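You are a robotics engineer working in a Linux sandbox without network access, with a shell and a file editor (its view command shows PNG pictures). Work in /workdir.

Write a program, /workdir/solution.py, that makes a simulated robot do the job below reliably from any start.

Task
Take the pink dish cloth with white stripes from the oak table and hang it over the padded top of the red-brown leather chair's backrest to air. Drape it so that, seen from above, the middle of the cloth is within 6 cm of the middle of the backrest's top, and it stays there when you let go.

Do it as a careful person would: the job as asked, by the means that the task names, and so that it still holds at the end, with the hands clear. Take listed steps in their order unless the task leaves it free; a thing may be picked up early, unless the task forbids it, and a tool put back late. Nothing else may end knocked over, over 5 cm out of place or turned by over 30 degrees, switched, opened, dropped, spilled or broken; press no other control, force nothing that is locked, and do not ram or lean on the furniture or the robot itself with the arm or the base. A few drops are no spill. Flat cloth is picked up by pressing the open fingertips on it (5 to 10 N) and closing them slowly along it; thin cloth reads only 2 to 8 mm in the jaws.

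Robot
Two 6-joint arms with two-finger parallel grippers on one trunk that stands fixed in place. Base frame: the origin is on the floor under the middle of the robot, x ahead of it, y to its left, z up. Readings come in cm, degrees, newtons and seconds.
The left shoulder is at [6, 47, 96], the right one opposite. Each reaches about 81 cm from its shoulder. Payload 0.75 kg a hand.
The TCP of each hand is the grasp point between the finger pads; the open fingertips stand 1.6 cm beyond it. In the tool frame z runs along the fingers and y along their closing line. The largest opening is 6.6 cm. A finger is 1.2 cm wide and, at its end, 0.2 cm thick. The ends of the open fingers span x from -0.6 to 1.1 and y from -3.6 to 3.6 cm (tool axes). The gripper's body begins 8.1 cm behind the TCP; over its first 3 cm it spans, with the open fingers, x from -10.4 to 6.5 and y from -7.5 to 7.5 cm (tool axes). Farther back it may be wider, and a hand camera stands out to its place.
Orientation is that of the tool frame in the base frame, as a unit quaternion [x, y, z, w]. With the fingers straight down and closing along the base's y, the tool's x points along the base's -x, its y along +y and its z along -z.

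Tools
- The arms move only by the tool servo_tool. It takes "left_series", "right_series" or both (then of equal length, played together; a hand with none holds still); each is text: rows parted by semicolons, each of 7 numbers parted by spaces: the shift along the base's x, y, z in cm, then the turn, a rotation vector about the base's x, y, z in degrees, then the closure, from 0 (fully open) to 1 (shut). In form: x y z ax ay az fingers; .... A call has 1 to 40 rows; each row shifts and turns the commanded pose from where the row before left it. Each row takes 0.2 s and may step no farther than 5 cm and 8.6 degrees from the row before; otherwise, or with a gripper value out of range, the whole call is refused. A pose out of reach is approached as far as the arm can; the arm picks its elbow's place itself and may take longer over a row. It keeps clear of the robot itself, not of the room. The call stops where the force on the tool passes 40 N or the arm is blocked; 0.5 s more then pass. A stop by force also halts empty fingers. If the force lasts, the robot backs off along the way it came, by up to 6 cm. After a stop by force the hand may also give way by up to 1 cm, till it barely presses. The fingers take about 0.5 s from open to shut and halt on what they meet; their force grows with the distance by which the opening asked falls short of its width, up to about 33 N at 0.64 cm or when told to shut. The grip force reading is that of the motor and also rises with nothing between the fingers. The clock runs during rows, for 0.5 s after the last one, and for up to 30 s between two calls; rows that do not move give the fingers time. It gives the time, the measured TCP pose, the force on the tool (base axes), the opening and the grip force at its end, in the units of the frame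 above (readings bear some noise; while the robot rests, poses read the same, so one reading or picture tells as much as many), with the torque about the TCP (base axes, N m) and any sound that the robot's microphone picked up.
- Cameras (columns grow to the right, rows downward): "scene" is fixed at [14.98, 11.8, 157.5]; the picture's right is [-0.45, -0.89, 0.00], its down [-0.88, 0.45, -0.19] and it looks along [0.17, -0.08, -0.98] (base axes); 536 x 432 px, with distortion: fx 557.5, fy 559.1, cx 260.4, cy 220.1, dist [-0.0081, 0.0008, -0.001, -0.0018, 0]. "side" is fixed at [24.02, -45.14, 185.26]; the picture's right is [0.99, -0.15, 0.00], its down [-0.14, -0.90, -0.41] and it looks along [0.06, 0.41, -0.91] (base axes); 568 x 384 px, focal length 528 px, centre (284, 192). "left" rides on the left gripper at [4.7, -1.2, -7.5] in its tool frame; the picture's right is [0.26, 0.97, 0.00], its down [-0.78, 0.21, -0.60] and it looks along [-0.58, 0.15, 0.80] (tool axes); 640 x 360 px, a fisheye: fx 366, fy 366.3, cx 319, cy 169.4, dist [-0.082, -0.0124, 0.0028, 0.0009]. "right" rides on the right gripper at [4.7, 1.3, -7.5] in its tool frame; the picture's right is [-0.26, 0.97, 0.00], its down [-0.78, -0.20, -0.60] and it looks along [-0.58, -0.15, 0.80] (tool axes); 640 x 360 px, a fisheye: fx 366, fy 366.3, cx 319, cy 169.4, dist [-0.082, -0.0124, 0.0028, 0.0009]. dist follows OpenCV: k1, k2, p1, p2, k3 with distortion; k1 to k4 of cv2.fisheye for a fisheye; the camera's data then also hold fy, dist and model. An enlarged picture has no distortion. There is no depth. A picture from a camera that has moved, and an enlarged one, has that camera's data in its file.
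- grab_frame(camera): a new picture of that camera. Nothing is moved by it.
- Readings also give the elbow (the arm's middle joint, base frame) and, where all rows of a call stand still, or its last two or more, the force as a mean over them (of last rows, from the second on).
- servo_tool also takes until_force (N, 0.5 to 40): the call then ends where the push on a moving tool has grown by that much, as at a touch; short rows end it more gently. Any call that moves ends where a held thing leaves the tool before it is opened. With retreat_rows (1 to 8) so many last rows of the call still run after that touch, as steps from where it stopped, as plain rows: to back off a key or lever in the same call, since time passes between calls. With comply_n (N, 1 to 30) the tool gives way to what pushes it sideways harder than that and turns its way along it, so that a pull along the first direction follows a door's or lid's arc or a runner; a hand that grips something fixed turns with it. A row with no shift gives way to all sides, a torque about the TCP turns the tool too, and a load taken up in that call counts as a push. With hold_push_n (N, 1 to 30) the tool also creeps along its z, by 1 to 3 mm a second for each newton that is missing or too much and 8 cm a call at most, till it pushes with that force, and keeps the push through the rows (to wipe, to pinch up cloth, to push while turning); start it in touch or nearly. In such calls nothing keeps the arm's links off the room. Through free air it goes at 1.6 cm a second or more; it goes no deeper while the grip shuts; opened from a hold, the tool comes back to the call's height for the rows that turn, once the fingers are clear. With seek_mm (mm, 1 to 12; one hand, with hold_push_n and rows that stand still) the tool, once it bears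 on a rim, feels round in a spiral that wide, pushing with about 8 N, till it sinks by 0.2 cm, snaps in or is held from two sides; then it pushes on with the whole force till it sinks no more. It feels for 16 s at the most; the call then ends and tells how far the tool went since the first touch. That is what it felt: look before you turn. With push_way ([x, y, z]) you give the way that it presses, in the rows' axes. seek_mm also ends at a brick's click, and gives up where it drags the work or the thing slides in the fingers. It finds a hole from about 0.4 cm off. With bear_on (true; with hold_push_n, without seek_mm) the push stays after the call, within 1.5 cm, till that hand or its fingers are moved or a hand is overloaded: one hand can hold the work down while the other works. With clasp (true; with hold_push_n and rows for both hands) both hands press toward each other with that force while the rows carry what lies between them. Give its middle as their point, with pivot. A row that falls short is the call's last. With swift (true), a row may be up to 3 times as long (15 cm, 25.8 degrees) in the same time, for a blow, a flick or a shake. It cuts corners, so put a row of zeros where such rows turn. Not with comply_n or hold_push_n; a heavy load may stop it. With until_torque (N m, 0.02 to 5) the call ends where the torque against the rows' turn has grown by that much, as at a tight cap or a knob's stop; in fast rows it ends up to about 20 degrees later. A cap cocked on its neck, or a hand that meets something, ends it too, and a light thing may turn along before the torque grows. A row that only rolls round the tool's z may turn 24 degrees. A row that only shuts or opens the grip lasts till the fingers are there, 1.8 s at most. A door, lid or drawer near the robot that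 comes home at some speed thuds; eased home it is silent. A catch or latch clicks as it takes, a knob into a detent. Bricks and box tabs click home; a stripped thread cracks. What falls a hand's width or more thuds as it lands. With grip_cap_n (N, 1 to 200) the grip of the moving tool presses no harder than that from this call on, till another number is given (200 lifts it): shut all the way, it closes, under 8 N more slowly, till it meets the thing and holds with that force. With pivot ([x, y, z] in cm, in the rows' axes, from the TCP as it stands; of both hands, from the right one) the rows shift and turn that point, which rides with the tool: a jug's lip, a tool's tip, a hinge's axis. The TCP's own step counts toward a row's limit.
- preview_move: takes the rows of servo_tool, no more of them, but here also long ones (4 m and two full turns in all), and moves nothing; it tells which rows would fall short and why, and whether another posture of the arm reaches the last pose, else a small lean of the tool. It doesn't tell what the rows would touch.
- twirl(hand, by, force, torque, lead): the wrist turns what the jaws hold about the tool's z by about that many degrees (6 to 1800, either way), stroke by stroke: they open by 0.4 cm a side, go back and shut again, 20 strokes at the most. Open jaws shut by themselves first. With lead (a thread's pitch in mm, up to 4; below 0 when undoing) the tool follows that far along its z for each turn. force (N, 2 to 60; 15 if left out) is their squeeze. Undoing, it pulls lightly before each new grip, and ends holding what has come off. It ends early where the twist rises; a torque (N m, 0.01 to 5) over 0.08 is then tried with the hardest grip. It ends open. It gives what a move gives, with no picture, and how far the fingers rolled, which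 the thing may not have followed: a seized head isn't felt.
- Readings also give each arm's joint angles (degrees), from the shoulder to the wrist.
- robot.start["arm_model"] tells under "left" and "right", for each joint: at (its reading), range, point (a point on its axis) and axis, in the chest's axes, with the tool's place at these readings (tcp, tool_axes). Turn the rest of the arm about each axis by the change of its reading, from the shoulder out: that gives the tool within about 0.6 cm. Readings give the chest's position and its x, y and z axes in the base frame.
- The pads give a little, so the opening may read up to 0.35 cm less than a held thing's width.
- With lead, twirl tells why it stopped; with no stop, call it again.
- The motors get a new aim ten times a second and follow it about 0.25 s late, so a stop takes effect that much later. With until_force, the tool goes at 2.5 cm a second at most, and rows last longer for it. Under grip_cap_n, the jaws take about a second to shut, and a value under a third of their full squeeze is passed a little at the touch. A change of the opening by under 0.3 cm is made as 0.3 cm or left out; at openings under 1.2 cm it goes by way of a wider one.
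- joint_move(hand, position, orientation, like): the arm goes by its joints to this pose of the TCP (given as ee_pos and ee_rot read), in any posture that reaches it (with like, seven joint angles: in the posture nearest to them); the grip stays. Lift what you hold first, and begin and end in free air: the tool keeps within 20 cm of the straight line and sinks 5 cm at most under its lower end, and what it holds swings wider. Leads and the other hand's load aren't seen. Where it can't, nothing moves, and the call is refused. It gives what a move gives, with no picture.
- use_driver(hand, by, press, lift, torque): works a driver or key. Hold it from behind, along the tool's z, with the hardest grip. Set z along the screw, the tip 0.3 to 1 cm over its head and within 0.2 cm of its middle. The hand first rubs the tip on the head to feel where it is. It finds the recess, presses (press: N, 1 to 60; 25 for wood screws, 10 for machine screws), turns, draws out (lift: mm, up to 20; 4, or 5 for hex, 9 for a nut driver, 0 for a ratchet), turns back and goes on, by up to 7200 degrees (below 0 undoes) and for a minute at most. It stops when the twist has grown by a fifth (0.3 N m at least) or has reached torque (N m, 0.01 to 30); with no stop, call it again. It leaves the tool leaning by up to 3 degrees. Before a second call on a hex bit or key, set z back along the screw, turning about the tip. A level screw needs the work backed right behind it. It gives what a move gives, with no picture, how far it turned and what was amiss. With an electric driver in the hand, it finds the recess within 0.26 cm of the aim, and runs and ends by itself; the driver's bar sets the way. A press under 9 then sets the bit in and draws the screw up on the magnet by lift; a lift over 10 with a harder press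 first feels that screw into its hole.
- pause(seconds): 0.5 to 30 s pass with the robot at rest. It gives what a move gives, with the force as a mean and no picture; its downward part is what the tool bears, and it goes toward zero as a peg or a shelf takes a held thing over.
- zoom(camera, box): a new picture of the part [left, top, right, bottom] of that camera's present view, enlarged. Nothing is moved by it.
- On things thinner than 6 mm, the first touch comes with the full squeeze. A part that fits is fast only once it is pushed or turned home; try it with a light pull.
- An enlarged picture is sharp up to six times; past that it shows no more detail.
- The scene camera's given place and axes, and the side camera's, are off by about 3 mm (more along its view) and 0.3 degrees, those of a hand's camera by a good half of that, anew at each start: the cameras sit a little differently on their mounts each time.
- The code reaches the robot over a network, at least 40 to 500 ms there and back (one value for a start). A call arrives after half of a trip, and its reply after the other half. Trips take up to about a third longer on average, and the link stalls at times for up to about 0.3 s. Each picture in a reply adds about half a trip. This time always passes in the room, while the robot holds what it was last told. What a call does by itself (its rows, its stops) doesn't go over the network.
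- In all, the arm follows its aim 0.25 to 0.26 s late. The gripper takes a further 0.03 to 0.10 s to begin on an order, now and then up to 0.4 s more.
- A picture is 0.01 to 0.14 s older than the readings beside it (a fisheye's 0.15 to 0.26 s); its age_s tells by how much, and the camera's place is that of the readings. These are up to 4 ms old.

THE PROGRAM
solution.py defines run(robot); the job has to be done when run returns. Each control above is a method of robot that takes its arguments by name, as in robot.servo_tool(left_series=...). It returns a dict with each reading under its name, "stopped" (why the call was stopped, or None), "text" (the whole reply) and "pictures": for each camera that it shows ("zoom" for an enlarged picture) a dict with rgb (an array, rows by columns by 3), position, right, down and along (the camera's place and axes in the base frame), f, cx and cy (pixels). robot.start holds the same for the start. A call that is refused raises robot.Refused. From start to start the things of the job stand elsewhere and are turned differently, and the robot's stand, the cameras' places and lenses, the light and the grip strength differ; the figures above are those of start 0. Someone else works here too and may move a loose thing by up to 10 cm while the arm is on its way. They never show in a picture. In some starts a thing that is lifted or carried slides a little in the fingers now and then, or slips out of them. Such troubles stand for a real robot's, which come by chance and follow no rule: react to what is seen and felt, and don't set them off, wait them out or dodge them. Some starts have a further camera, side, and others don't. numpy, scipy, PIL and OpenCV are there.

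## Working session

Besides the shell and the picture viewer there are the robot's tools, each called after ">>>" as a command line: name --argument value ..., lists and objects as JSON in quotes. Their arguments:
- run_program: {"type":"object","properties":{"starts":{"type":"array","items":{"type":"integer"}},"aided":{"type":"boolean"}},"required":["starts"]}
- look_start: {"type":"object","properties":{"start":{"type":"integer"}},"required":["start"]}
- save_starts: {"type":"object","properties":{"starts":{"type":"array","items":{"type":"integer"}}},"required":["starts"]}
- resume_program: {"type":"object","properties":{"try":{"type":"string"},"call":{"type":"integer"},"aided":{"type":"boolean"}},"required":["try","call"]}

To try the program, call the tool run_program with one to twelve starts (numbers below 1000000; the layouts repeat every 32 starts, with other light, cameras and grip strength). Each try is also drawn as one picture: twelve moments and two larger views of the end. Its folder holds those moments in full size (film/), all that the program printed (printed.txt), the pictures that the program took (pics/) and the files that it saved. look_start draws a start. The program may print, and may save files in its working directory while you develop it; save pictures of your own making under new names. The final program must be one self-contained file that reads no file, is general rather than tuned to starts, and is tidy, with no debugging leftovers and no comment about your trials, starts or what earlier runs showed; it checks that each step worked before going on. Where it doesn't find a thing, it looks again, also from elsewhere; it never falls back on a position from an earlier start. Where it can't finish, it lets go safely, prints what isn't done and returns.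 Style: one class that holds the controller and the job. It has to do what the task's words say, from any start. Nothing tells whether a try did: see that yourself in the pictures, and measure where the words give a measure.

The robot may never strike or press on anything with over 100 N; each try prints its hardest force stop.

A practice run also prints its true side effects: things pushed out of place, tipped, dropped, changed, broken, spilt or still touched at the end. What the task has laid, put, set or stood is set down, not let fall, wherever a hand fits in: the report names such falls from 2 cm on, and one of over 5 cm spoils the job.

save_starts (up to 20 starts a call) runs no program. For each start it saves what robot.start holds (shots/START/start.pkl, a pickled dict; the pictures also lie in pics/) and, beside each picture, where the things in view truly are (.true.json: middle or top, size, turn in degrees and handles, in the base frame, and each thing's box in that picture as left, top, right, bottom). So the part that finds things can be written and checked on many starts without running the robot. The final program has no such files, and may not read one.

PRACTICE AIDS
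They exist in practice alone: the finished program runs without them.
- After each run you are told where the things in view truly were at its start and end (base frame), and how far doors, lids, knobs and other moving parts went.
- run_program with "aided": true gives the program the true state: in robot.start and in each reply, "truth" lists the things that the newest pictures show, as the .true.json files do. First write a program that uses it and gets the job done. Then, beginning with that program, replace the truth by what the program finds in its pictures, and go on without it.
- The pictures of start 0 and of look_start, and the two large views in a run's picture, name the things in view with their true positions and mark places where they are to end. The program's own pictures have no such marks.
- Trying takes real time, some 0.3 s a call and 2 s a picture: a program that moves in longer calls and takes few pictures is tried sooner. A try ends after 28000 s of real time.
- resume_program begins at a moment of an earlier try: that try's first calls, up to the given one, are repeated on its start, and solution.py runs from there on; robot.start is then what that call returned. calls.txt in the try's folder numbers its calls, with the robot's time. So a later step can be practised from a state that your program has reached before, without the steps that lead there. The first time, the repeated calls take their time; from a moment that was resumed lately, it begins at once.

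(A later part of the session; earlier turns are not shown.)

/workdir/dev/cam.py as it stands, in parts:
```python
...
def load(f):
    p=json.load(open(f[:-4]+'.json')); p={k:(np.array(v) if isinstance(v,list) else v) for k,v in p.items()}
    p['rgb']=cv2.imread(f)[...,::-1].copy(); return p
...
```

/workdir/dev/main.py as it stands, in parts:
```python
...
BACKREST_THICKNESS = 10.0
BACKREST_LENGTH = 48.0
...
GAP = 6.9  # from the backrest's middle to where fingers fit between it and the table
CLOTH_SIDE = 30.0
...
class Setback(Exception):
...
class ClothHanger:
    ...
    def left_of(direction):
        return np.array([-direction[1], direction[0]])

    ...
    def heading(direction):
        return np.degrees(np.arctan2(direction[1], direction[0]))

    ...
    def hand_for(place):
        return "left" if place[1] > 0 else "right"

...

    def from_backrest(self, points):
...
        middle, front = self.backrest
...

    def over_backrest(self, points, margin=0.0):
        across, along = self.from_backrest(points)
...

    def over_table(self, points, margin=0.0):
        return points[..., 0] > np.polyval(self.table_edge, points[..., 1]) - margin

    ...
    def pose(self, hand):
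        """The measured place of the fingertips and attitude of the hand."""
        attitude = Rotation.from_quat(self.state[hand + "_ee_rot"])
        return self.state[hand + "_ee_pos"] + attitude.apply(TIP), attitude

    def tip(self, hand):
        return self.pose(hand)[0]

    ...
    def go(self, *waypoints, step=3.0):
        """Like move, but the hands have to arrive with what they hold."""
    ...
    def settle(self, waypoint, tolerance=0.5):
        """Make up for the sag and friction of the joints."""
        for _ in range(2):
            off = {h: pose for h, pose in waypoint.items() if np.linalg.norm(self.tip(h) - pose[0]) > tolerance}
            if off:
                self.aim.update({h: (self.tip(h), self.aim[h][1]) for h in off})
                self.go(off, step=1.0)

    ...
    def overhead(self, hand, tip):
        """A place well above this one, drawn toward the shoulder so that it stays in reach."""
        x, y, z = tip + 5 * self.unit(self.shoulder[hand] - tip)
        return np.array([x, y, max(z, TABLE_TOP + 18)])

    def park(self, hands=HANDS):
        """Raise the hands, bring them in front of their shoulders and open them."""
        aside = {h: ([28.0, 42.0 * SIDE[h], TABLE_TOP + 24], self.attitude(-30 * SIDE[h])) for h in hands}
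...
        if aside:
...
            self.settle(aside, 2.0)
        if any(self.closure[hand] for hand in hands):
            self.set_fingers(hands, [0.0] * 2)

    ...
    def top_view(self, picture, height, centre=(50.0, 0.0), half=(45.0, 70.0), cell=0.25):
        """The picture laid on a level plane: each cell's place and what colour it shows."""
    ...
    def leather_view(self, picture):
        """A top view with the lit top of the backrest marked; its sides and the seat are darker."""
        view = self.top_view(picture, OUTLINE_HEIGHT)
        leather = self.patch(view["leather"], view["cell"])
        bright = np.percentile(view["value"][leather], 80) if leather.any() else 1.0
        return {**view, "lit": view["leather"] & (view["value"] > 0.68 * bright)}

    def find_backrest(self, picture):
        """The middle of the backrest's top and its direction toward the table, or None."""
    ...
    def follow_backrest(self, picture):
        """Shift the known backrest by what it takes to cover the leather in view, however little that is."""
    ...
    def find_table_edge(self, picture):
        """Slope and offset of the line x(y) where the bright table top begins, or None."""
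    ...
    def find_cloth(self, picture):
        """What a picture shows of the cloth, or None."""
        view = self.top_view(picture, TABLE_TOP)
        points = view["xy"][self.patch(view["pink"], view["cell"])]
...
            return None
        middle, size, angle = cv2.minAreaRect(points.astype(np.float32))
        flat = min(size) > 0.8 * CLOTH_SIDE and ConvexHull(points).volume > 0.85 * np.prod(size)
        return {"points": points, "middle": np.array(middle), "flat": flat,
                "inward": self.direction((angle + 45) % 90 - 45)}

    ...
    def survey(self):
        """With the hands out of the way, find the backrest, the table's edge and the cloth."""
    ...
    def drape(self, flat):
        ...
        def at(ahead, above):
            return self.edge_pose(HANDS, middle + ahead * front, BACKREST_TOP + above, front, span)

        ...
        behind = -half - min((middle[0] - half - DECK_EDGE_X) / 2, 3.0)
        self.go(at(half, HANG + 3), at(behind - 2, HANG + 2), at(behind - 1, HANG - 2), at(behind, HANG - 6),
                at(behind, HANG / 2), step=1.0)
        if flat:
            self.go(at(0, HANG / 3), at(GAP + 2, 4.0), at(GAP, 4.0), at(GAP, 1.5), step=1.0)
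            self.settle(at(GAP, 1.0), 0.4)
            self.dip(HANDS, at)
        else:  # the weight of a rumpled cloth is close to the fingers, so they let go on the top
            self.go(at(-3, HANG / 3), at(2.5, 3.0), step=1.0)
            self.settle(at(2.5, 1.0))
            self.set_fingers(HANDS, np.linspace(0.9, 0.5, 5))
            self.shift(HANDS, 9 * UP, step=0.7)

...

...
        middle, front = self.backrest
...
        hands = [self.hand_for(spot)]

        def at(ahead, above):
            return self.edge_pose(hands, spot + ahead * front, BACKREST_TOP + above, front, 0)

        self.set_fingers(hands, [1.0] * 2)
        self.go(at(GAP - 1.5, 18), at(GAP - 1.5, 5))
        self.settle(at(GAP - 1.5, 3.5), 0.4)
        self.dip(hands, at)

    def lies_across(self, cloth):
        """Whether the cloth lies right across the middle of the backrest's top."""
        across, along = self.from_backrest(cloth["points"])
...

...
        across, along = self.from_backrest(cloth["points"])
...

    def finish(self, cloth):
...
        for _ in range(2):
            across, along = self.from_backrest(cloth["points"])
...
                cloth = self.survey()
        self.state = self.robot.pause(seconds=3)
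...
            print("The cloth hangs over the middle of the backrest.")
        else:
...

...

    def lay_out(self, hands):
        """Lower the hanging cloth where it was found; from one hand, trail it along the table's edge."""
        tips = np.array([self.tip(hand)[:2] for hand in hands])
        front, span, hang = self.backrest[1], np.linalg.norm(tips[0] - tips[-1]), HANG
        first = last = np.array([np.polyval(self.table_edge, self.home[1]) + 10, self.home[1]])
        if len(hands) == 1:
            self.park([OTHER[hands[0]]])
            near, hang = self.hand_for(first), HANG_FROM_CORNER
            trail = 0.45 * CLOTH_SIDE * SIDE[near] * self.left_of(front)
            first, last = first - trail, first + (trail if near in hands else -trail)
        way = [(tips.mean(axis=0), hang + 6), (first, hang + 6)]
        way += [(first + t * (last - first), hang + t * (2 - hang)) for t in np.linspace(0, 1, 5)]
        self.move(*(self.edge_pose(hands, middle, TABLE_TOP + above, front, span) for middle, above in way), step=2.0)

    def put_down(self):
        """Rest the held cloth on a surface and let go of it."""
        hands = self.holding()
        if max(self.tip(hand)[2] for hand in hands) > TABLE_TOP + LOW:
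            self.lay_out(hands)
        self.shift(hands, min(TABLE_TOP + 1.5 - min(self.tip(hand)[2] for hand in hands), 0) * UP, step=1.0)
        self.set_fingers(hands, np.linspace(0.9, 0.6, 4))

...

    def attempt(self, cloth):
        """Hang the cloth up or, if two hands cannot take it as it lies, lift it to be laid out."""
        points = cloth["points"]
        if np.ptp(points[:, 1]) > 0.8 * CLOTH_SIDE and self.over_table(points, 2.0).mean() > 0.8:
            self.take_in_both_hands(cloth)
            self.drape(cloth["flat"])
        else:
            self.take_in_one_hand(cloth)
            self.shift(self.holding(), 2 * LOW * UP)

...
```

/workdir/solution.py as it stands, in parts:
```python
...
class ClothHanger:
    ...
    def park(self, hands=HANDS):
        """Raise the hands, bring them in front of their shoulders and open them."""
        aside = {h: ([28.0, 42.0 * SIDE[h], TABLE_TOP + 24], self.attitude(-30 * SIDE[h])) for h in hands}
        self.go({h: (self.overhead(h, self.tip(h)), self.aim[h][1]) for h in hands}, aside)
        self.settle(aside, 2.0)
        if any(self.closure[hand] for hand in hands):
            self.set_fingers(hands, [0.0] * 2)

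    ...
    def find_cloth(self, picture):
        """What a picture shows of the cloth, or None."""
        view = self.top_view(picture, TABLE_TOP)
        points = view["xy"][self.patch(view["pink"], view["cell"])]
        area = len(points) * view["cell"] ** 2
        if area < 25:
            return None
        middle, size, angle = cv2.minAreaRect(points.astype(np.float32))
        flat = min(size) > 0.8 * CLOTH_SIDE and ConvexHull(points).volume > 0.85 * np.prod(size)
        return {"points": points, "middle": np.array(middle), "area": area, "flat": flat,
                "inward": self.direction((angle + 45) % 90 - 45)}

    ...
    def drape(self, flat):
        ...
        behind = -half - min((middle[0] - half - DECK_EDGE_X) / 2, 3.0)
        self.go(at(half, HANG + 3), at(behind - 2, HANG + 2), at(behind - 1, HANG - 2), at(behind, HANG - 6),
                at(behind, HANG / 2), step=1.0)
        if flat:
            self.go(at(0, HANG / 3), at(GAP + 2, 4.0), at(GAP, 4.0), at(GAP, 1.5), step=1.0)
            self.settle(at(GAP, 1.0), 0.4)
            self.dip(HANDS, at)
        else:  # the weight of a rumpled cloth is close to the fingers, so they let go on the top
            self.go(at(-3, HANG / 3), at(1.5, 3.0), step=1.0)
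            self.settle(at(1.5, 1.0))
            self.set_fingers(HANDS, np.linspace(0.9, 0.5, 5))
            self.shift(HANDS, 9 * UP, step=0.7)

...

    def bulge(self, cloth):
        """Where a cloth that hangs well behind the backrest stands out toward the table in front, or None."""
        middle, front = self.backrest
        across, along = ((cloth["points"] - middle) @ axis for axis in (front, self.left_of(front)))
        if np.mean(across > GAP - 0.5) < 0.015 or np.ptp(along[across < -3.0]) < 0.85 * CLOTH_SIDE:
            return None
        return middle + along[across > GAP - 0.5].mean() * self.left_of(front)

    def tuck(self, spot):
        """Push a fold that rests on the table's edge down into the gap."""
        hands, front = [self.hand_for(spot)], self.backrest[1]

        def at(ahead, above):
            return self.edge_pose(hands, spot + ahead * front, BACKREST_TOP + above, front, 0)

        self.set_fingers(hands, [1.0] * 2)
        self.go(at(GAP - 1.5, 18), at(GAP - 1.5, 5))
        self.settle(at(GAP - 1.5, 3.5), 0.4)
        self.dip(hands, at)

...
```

View /workdir/dev/m.png

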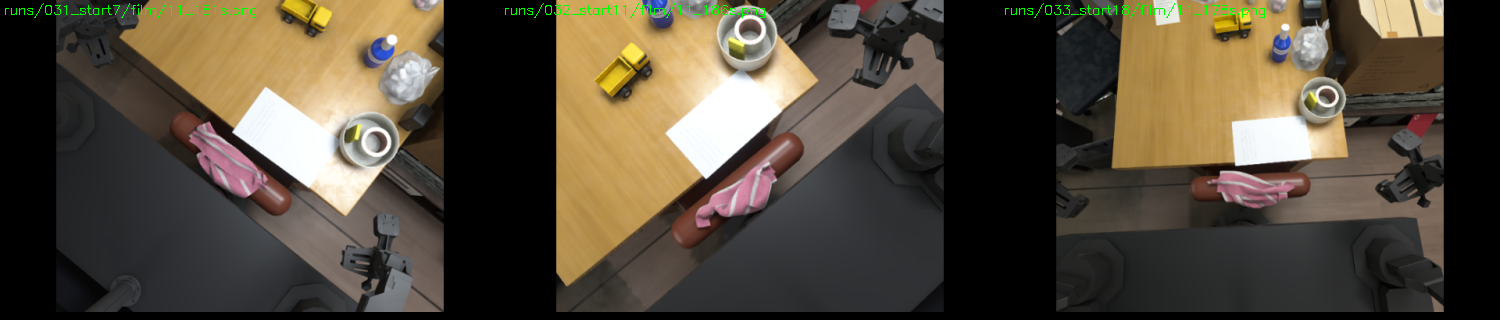

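```bash
cd /workdir && python3 - <<'E'
s=open('dev/main.py').read()
s=s.replace("at(1.5, 3.0)","at(2.5, 3.0)").replace("at(1.5, 1.0)","at(2.5, 1.0)")
old=s[s.index("    def bulge("):s.index("    def tuck(")]
s=s.replace(old,"")
old=s[s.index("    def lies_across("):s.index("    def lay_out(")]
new='''    def lies_across(self, cloth):
        """Whether the cloth lies right across the middle of the backrest's top."""
        across, along = self.on_backrest(cloth["points"])
        return np.hypot(across.mean(), along.mean()) < 5.0 and across.min() < -3.0 and 3.0 < across.max() < GAP + 6

    def is_spread(self, cloth):
        """Whether a cloth across the backrest covers both of its flanks with its whole width."""
        across, along = self.on_backrest(cloth["points"])
        return all(np.ptp(along[flank]) > 0.8 * CLOTH_SIDE for flank in (across < -3.0, across > 3.0))

    def finish(self, cloth):
        """Tuck in a fold that stands out toward the table, see that the cloth stays, and report."""
        for _ in range(2):
            across, along = self.on_backrest(cloth["points"])
            bulge = across > GAP - 0.5
            if self.lies_across(cloth) and self.is_spread(cloth) and bulge.mean() > 0.015:
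                self.tuck(along[bulge].mean())
                cloth = self.survey()
        self.state = self.robot.pause(seconds=3)
        later = self.survey()
        if not self.lies_across(later) or np.linalg.norm(later["middle"] - cloth["middle"]) > 1.5:
            raise Setback("the cloth does not stay in place")
        if self.is_spread(later):
            print("The cloth hangs over the middle of the backrest.")
        else:
            print("Not fully done: the cloth is on the middle of the backrest, but rumpled rather than spread.")

    # ---------------------------------------------------------- recovering

'''
s=s.replace(old,new)
s=s.replace('''    def tuck(self, spot):
        """Push a fold that rests on the table's edge down into the gap."""
        hands, front = [self.hand_for(spot)], self.backrest[1]
''','''    def tuck(self, along):
        """Push a fold down into the gap, this far along the backrest from its middle."""
        middle, front = self.backrest
        spot = middle + along * self.left_of(front)
        hands = [self.hand_for(spot)]
''')
old=s[s.index("    def over_backrest("):s.index("    def over_table(")]
new='''    def on_backrest(self, points):
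        """How far points are from the backrest's middle: across it, toward the table, and along it."""
        middle, front = self.backrest
        return (points - middle) @ front, (points - middle) @ self.left_of(front)

    def over_backrest(self, points, margin=0.0):
        across, along = self.on_backrest(points)
        return (abs(across) < BACKREST_THICKNESS / 2 + margin) & (abs(along) < BACKREST_LENGTH / 2 + margin)

'''
s=s.replace(old,new).replace("on_backrest","from_backrest")
s=s.replace('''        self.go({h: (self.overhead(h, self.tip(h)), self.aim[h][1]) for h in hands}, aside)
        self.settle(aside, 2.0)
''','''        aside = {h: pose for h, pose in aside.items() if np.linalg.norm(self.tip(h) - pose[0]) > 2.0}
        if aside:
            self.go({h: (self.overhead(h, self.tip(h)), self.aim[h][1]) for h in aside}, aside)
            self.settle(aside, 2.0)
''')
s=s.replace('''        area = len(points) * view["cell"] ** 2
        if area < 25:''','''        if len(points) * view["cell"] ** 2 < 25:''').replace('''"middle": np.array(middle), "area": area, "flat": flat,
                "inward"''','''"middle": np.array(middle), "flat": flat,
                "inward"''')
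s=s.replace("    def attempt(","    # ------------------------------------------------------------- the job\n\n    def attempt(")
open('dev/main.py','w').write(s)
E
awk 'length>120' dev/main.py; python3 -m pyflakes dev/main.py 2>&1 | head
```

```text
                rows[h] += [(start[h][0] + t * shifts[h], Rotation.from_rotvec(t * turns[h]) * start[h][1], self.closure[h])
python3.13: No module named pyflakes
```

>>> save_starts --starts '[320,321,322,323,324,325,326,327,328,329,330,331,332,333,334,335,336,337,338,339]'

```text
shots/320: start.pkl, pics/000_scene.true.json, pics/000_right.true.json, pics/000_left.true.json, pics/000_side.true.json
shots/321: start.pkl, pics/000_scene.true.json, pics/000_right.true.json, pics/000_left.true.json, pics/000_side.true.json
shots/322: start.pkl, pics/000_scene.true.json, pics/000_right.true.json, pics/000_left.true.json, pics/000_side.true.json
shots/323: start.pkl, pics/000_scene.true.json, pics/000_right.true.json, pics/000_left.true.json, pics/000_side.true.json
shots/324: start.pkl, pics/000_scene.true.json, pics/000_right.true.json, pics/000_left.true.json, pics/000_side.true.json
shots/325: start.pkl, pics/000_scene.true.json, pics/000_right.true.json, pics/000_left.true.json, pics/000_side.true.json
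shots/326: start.pkl, pics/000_scene.true.json, pics/000_right.true.json, pics/000_left.true.json, pics/000_side.true.json
shots/327: start.pkl, pics/000_scene.true.json, pics/000_right.true.json, pics/000_left.true.json, pics/000_side.true.json
shots/328: start.pkl, pics/000_scene.true.json, pics/000_right.true.json, pics/000_left.true.json, pics/000_side.true.json
shots/329: start.pkl, pics/000_scene.true.json, pics/000_right.true.json, pics/000_left.true.json, pics/000_side.true.json
shots/330: start.pkl, pics/000_scene.true.json, pics/000_right.true.json, pics/000_left.true.json, pics/000_side.true.json
shots/331: start.pkl, pics/000_scene.true.json, pics/000_right.true.json, pics/000_left.true.json, pics/000_side.true.json
shots/332: start.pkl, pics/000_scene.true.json, pics/000_right.true.json, pics/000_left.true.json, pics/000_side.true.json
shots/333: start.pkl, pics/000_scene.true.json, pics/000_right.true.json, pics/000_left.true.json, pics/000_side.true.json
shots/334: start.pkl, pics/000_scene.true.json, pics/000_right.true.json, pics/000_left.true.json, pics/000_side.true.json
shots/335: start.pkl, pics/000_scene.true.json, pics/000_right.true.json, pics/000_left.true.json, pics/000_side.true.json
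shots/336: start.pkl, pics/000_scene.true.json, pics/000_right.true.json, pics/000_left.true.json, pics/000_side.true.json
shots/337: start.pkl, pics/000_scene.true.json, pics/000_right.true.json, pics/000_left.true.json, pics/000_side.true.json
shots/338: start.pkl, pics/000_scene.true.json, pics/000_right.true.json, pics/000_left.true.json, pics/000_side.true.json
shots/339: start.pkl, pics/000_scene.true.json, pics/000_right.true.json, pics/000_left.true.json, pics/000_side.true.json
```

>>> save_starts --starts '[64000,64001,64002,64003,64004,64005,64006,64007,64008,64009,64010,64011,64012,64013,64014,64015,64016,64017,64018,64019]'

```text
shots/64000: start.pkl, pics/000_scene.true.json, pics/000_right.true.json, pics/000_left.true.json, pics/000_side.true.json
shots/64001: start.pkl, pics/000_scene.true.json, pics/000_right.true.json, pics/000_left.true.json, pics/000_side.true.json
shots/64002: start.pkl, pics/000_scene.true.json, pics/000_right.true.json, pics/000_left.true.json, pics/000_side.true.json
shots/64003: start.pkl, pics/000_scene.true.json, pics/000_right.true.json, pics/000_left.true.json, pics/000_side.true.json
shots/64004: start.pkl, pics/000_scene.true.json, pics/000_right.true.json, pics/000_left.true.json, pics/000_side.true.json
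shots/64005: start.pkl, pics/000_scene.true.json, pics/000_right.true.json, pics/000_left.true.json, pics/000_side.true.json
shots/64006: start.pkl, pics/000_scene.true.json, pics/000_right.true.json, pics/000_left.true.json, pics/000_side.true.json
shots/64007: start.pkl, pics/000_scene.true.json, pics/000_right.true.json, pics/000_left.true.json, pics/000_side.true.json
shots/64008: start.pkl, pics/000_scene.true.json, pics/000_right.true.json, pics/000_left.true.json, pics/000_side.true.json
shots/64009: start.pkl, pics/000_scene.true.json, pics/000_right.true.json, pics/000_left.true.json, pics/000_side.true.json
shots/64010: start.pkl, pics/000_scene.true.json, pics/000_right.true.json, pics/000_left.true.json, pics/000_side.true.json
shots/64011: start.pkl, pics/000_scene.true.json, pics/000_right.true.json, pics/000_left.true.json, pics/000_side.true.json
shots/64012: start.pkl, pics/000_scene.true.json, pics/000_right.true.json, pics/000_left.true.json, pics/000_side.true.json
shots/64013: start.pkl, pics/000_scene.true.json, pics/000_right.true.json, pics/000_left.true.json, pics/000_side.true.json
shots/64014: start.pkl, pics/000_scene.true.json, pics/000_right.true.json, pics/000_left.true.json, pics/000_side.true.json
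shots/64015: start.pkl, pics/000_scene.true.json, pics/000_right.true.json, pics/000_left.true.json, pics/000_side.true.json
shots/64016: start.pkl, pics/000_scene.true.json, pics/000_right.true.json, pics/000_left.true.json, pics/000_side.true.json
shots/64017: start.pkl, pics/000_scene.true.json, pics/000_right.true.json, pics/000_left.true.json, pics/000_side.true.json
shots/64018: start.pkl, pics/000_scene.true.json, pics/000_right.true.json, pics/000_left.true.json, pics/000_side.true.json
shots/64019: start.pkl, pics/000_scene.true.json, pics/000_right.true.json, pics/000_left.true.json, pics/000_side.true.json
```

```bash
cd /workdir/dev && cat > t7.py <<'E'
import sys,glob,json,pickle,os
from main import *
np.set_printoptions(precision=1,suppress=True,linewidth=200)
OFF={2:(5,5),3:(5,5),4:(0,5),5:(0,-5),8:(0,-5),11:(0,-5),12:(0,-5),13:(0,-5),14:(0,-5),10:(5,-5),18:(5,-5)}
ims=[]
for n in sorted(int(x) for x in os.listdir('../shots')):
    if n<32: continue
    st=pickle.load(open(f'../shots/{n}/start.pkl','rb')); p=st['pictures']['scene']; off=np.array(OFF.get(n%32,(0,0)))
    c=ClothHanger.__new__(ClothHanger); b=c.find_backrest(p); c.backrest=(off+[26.7,0],np.array([1.,0]))
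    e=c.find_table_edge(p); k=c.find_cloth(p)
    out=None if not k else (abs(k['points']-off-[57.1,27.4]).max(1)>17).mean()
    print(n,p['position'].round(),'B',b and b[0]-c.backrest[0],b and '%.1f'%c.heading(b[1]),'E',e and '%.2f %.1f'%(e[0],e[1]-off[0]),'C',k and len(k['points'])//16,k and '%.2f'%out,k and k['flat'],'F',c.follow_backrest(p)[0]-c.backrest[0])
    v=c.leather_view(p); w=c.top_view(p,76); im=np.dstack([v['value']*160]*3); im[v['lit']]=(0,0,255); im[w['pink']]=(255,0,255); ims.append(cv2.resize(im[::-1,::-1].astype(np.uint8),(200,128)))
cv2.imwrite('m.png',np.vstack([np.hstack(ims[i:i+8]) for i in range(0,40,8)]))
E
python3 t7.py
```

```text
320 [ 32. -30. 191.] B [-1.3  1.4] -0.5 E 0.04 36.2 C 773 0.00 True F [0. 0.]
321 [ -2.  36. 185.] B [-0.2 -1. ] 0.0 E 0.00 35.7 C 671 0.00 False F [0. 0.]
322 [ 15.  16. 157.] B [-0.2 -0.4] -0.0 E -0.04 37.0 C 361 0.00 False F [0. 0.]
323 [ 13.  12. 156.] B [-0.2 -0.9] -0.0 E 0.00 35.7 C 515 0.00 False F [0. 0.]
324 [  8.  13. 158.] B [ 0.  -1.4] -0.0 E 0.00 36.0 C 845 0.00 True F [0. 0.]
325 [ 22.  10. 158.] B [ 0.3 -0.6] -1.0 E -0.01 36.5 C 518 0.00 False F [0. 0.]
326 [  3.   1. 191.] B [-0.5 -0.1] 0.0 E 0.00 35.5 C 546 0.00 True F [0. 0.]
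327 [ 18.  19. 157.] B [ 0.3 -0.6] 0.0 E 0.00 36.5 C 394 0.00 False F [0. 0.]
328 [ 16.  -9. 158.] B [-0.1  0.2] 0.6 E 0.00 36.0 C 397 0.00 False F [0. 0.]
329 [ 31.  -8. 159.] B None None E 0.00 36.0 C 648 0.00 False F [0. 0.]
330 [ 29.   4. 159.] B [-2.3 -2.5] 9.2 E 0.00 36.0 C 655 0.00 False F [0. 0.]
331 [ 21.  15. 193.] B [ 0.3 -1.8] 0.0 E 0.01 36.2 C 757 0.00 True F [0. 0.]
332 [ 23.   6. 159.] B [-0.8 -0.4] -0.5 E 0.00 35.5 C 458 0.00 False F [0. 0.]
333 [ 14. -18. 157.] B [0.1 0.1] 0.0 E 0.00 36.2 C 410 0.00 False F [0. 0.]
334 [ -6.   7. 188.] B [ 0.3 -1.1] 0.0 E 0.00 36.2 C 470 0.00 False F [0. 0.]
335 [ 27.  -6. 159.] B [ 0.6 -0.1] -0.0 E 0.02 36.5 C 673 0.00 True F [0. 0.]
336 [ 11. -23. 154.] B [-0.4  1.8] -0.0 E 0.00 35.7 C 677 0.00 False F [0. 0.]
337 [-10.  27. 185.] B [ 1.1 -0.6] 0.0 E 0.00 37.0 C 477 0.00 False F [0. 0.]
338 [ 32.   1. 159.] B [-2.1 -2. ] 11.3 E -0.00 36.2 C 754 0.00 True F [0. 0.]
339 [ -2.   5. 153.] B [ 0.3 -0.9] 0.0 E -0.00 36.0 C 544 0.00 False F [0. 0.]
64000 [ 62.  -7. 154.] B [-0.7 -0.4] 0.0 E 0.00 36.0 C 839 0.00 True F [0. 0.]
64001 [  8. -18. 191.] B [0.3 0.6] 0.0 E -0.00 36.5 C 694 0.00 True F [0. 0.]
64002 [ 30.   6. 160.] B [-2.5  0.1] -12.0 E 0.00 35.5 C 750 0.00 True F [0. 0.]
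64003 [ 18.   4. 158.] B [-0.5  0.1] -0.0 E 0.00 35.7 C 696 0.00 True F [0. 0.]
64004 [ 24.  23. 158.] B [0.  0.3] -0.0 E -0.05 37.2 C 319 0.00 False F [0. 0.]
64005 [ -0.  10. 190.] B [-0.4 -0.9] 0.5 E -0.00 35.7 C 545 0.00 False F [0. 0.]
64006 [  4.  12. 191.] B [-0.2 -0.9] 0.0 E 0.00 36.0 C 586 0.00 False F [0. 0.]
64007 [ 31.  -6. 159.] B [0.3 1.2] 0.0 E 0.00 36.5 C 734 0.00 True F [0. 0.]
64008 [ 19.  10. 158.] B [ 0.6 -0.1] 0.0 E -0.01 36.5 C 561 0.00 False F [0. 0.]
64009 [ 19. -12. 158.] B None None E 0.00 36.2 C 685 0.00 True F [0. 0.]
64010 [ 21.   7. 158.] B [0.  0.4] -0.0 E 0.00 36.2 C 484 0.00 False F [0. 0.]
64011 [ 25.  10. 193.] B None None E 0.00 35.5 C 784 0.00 True F [0. 0.]
64012 [ 20. -34. 190.] B [-0.4 -0.4] -0.6 E 0.00 35.7 C 553 0.00 True F [0. 0.]
64013 [ 25. -16. 159.] B [-0.5 -0. ] -0.0 E -0.00 35.5 C 576 0.00 True F [0. 0.]
64014 [ 17.   2. 158.] B [-0.2 -0.5] 0.0 E -0.00 35.7 C 463 0.00 False F [0. 0.]
64015 [ 21. -16. 157.] B [0.1 1.4] -0.9 E 0.01 35.7 C 503 0.00 False F [0. 0.]
64016 [ 44. -20. 192.] B None None E -0.00 36.0 C 711 0.00 True F [0. 0.]
64017 [ 18.  -3. 159.] B [0.6 0.2] 0.0 E 0.00 36.7 C 533 0.00 False F [0. 0.]
64018 [ 24.  -1. 159.] B None None E 0.00 36.0 C 759 0.00 True F [0. 0.]
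64019 [ 21. -10. 158.] B [0.3 2.4] -0.0 E 0.01 36.5 C 419 0.00 False F [0. 0.]
```

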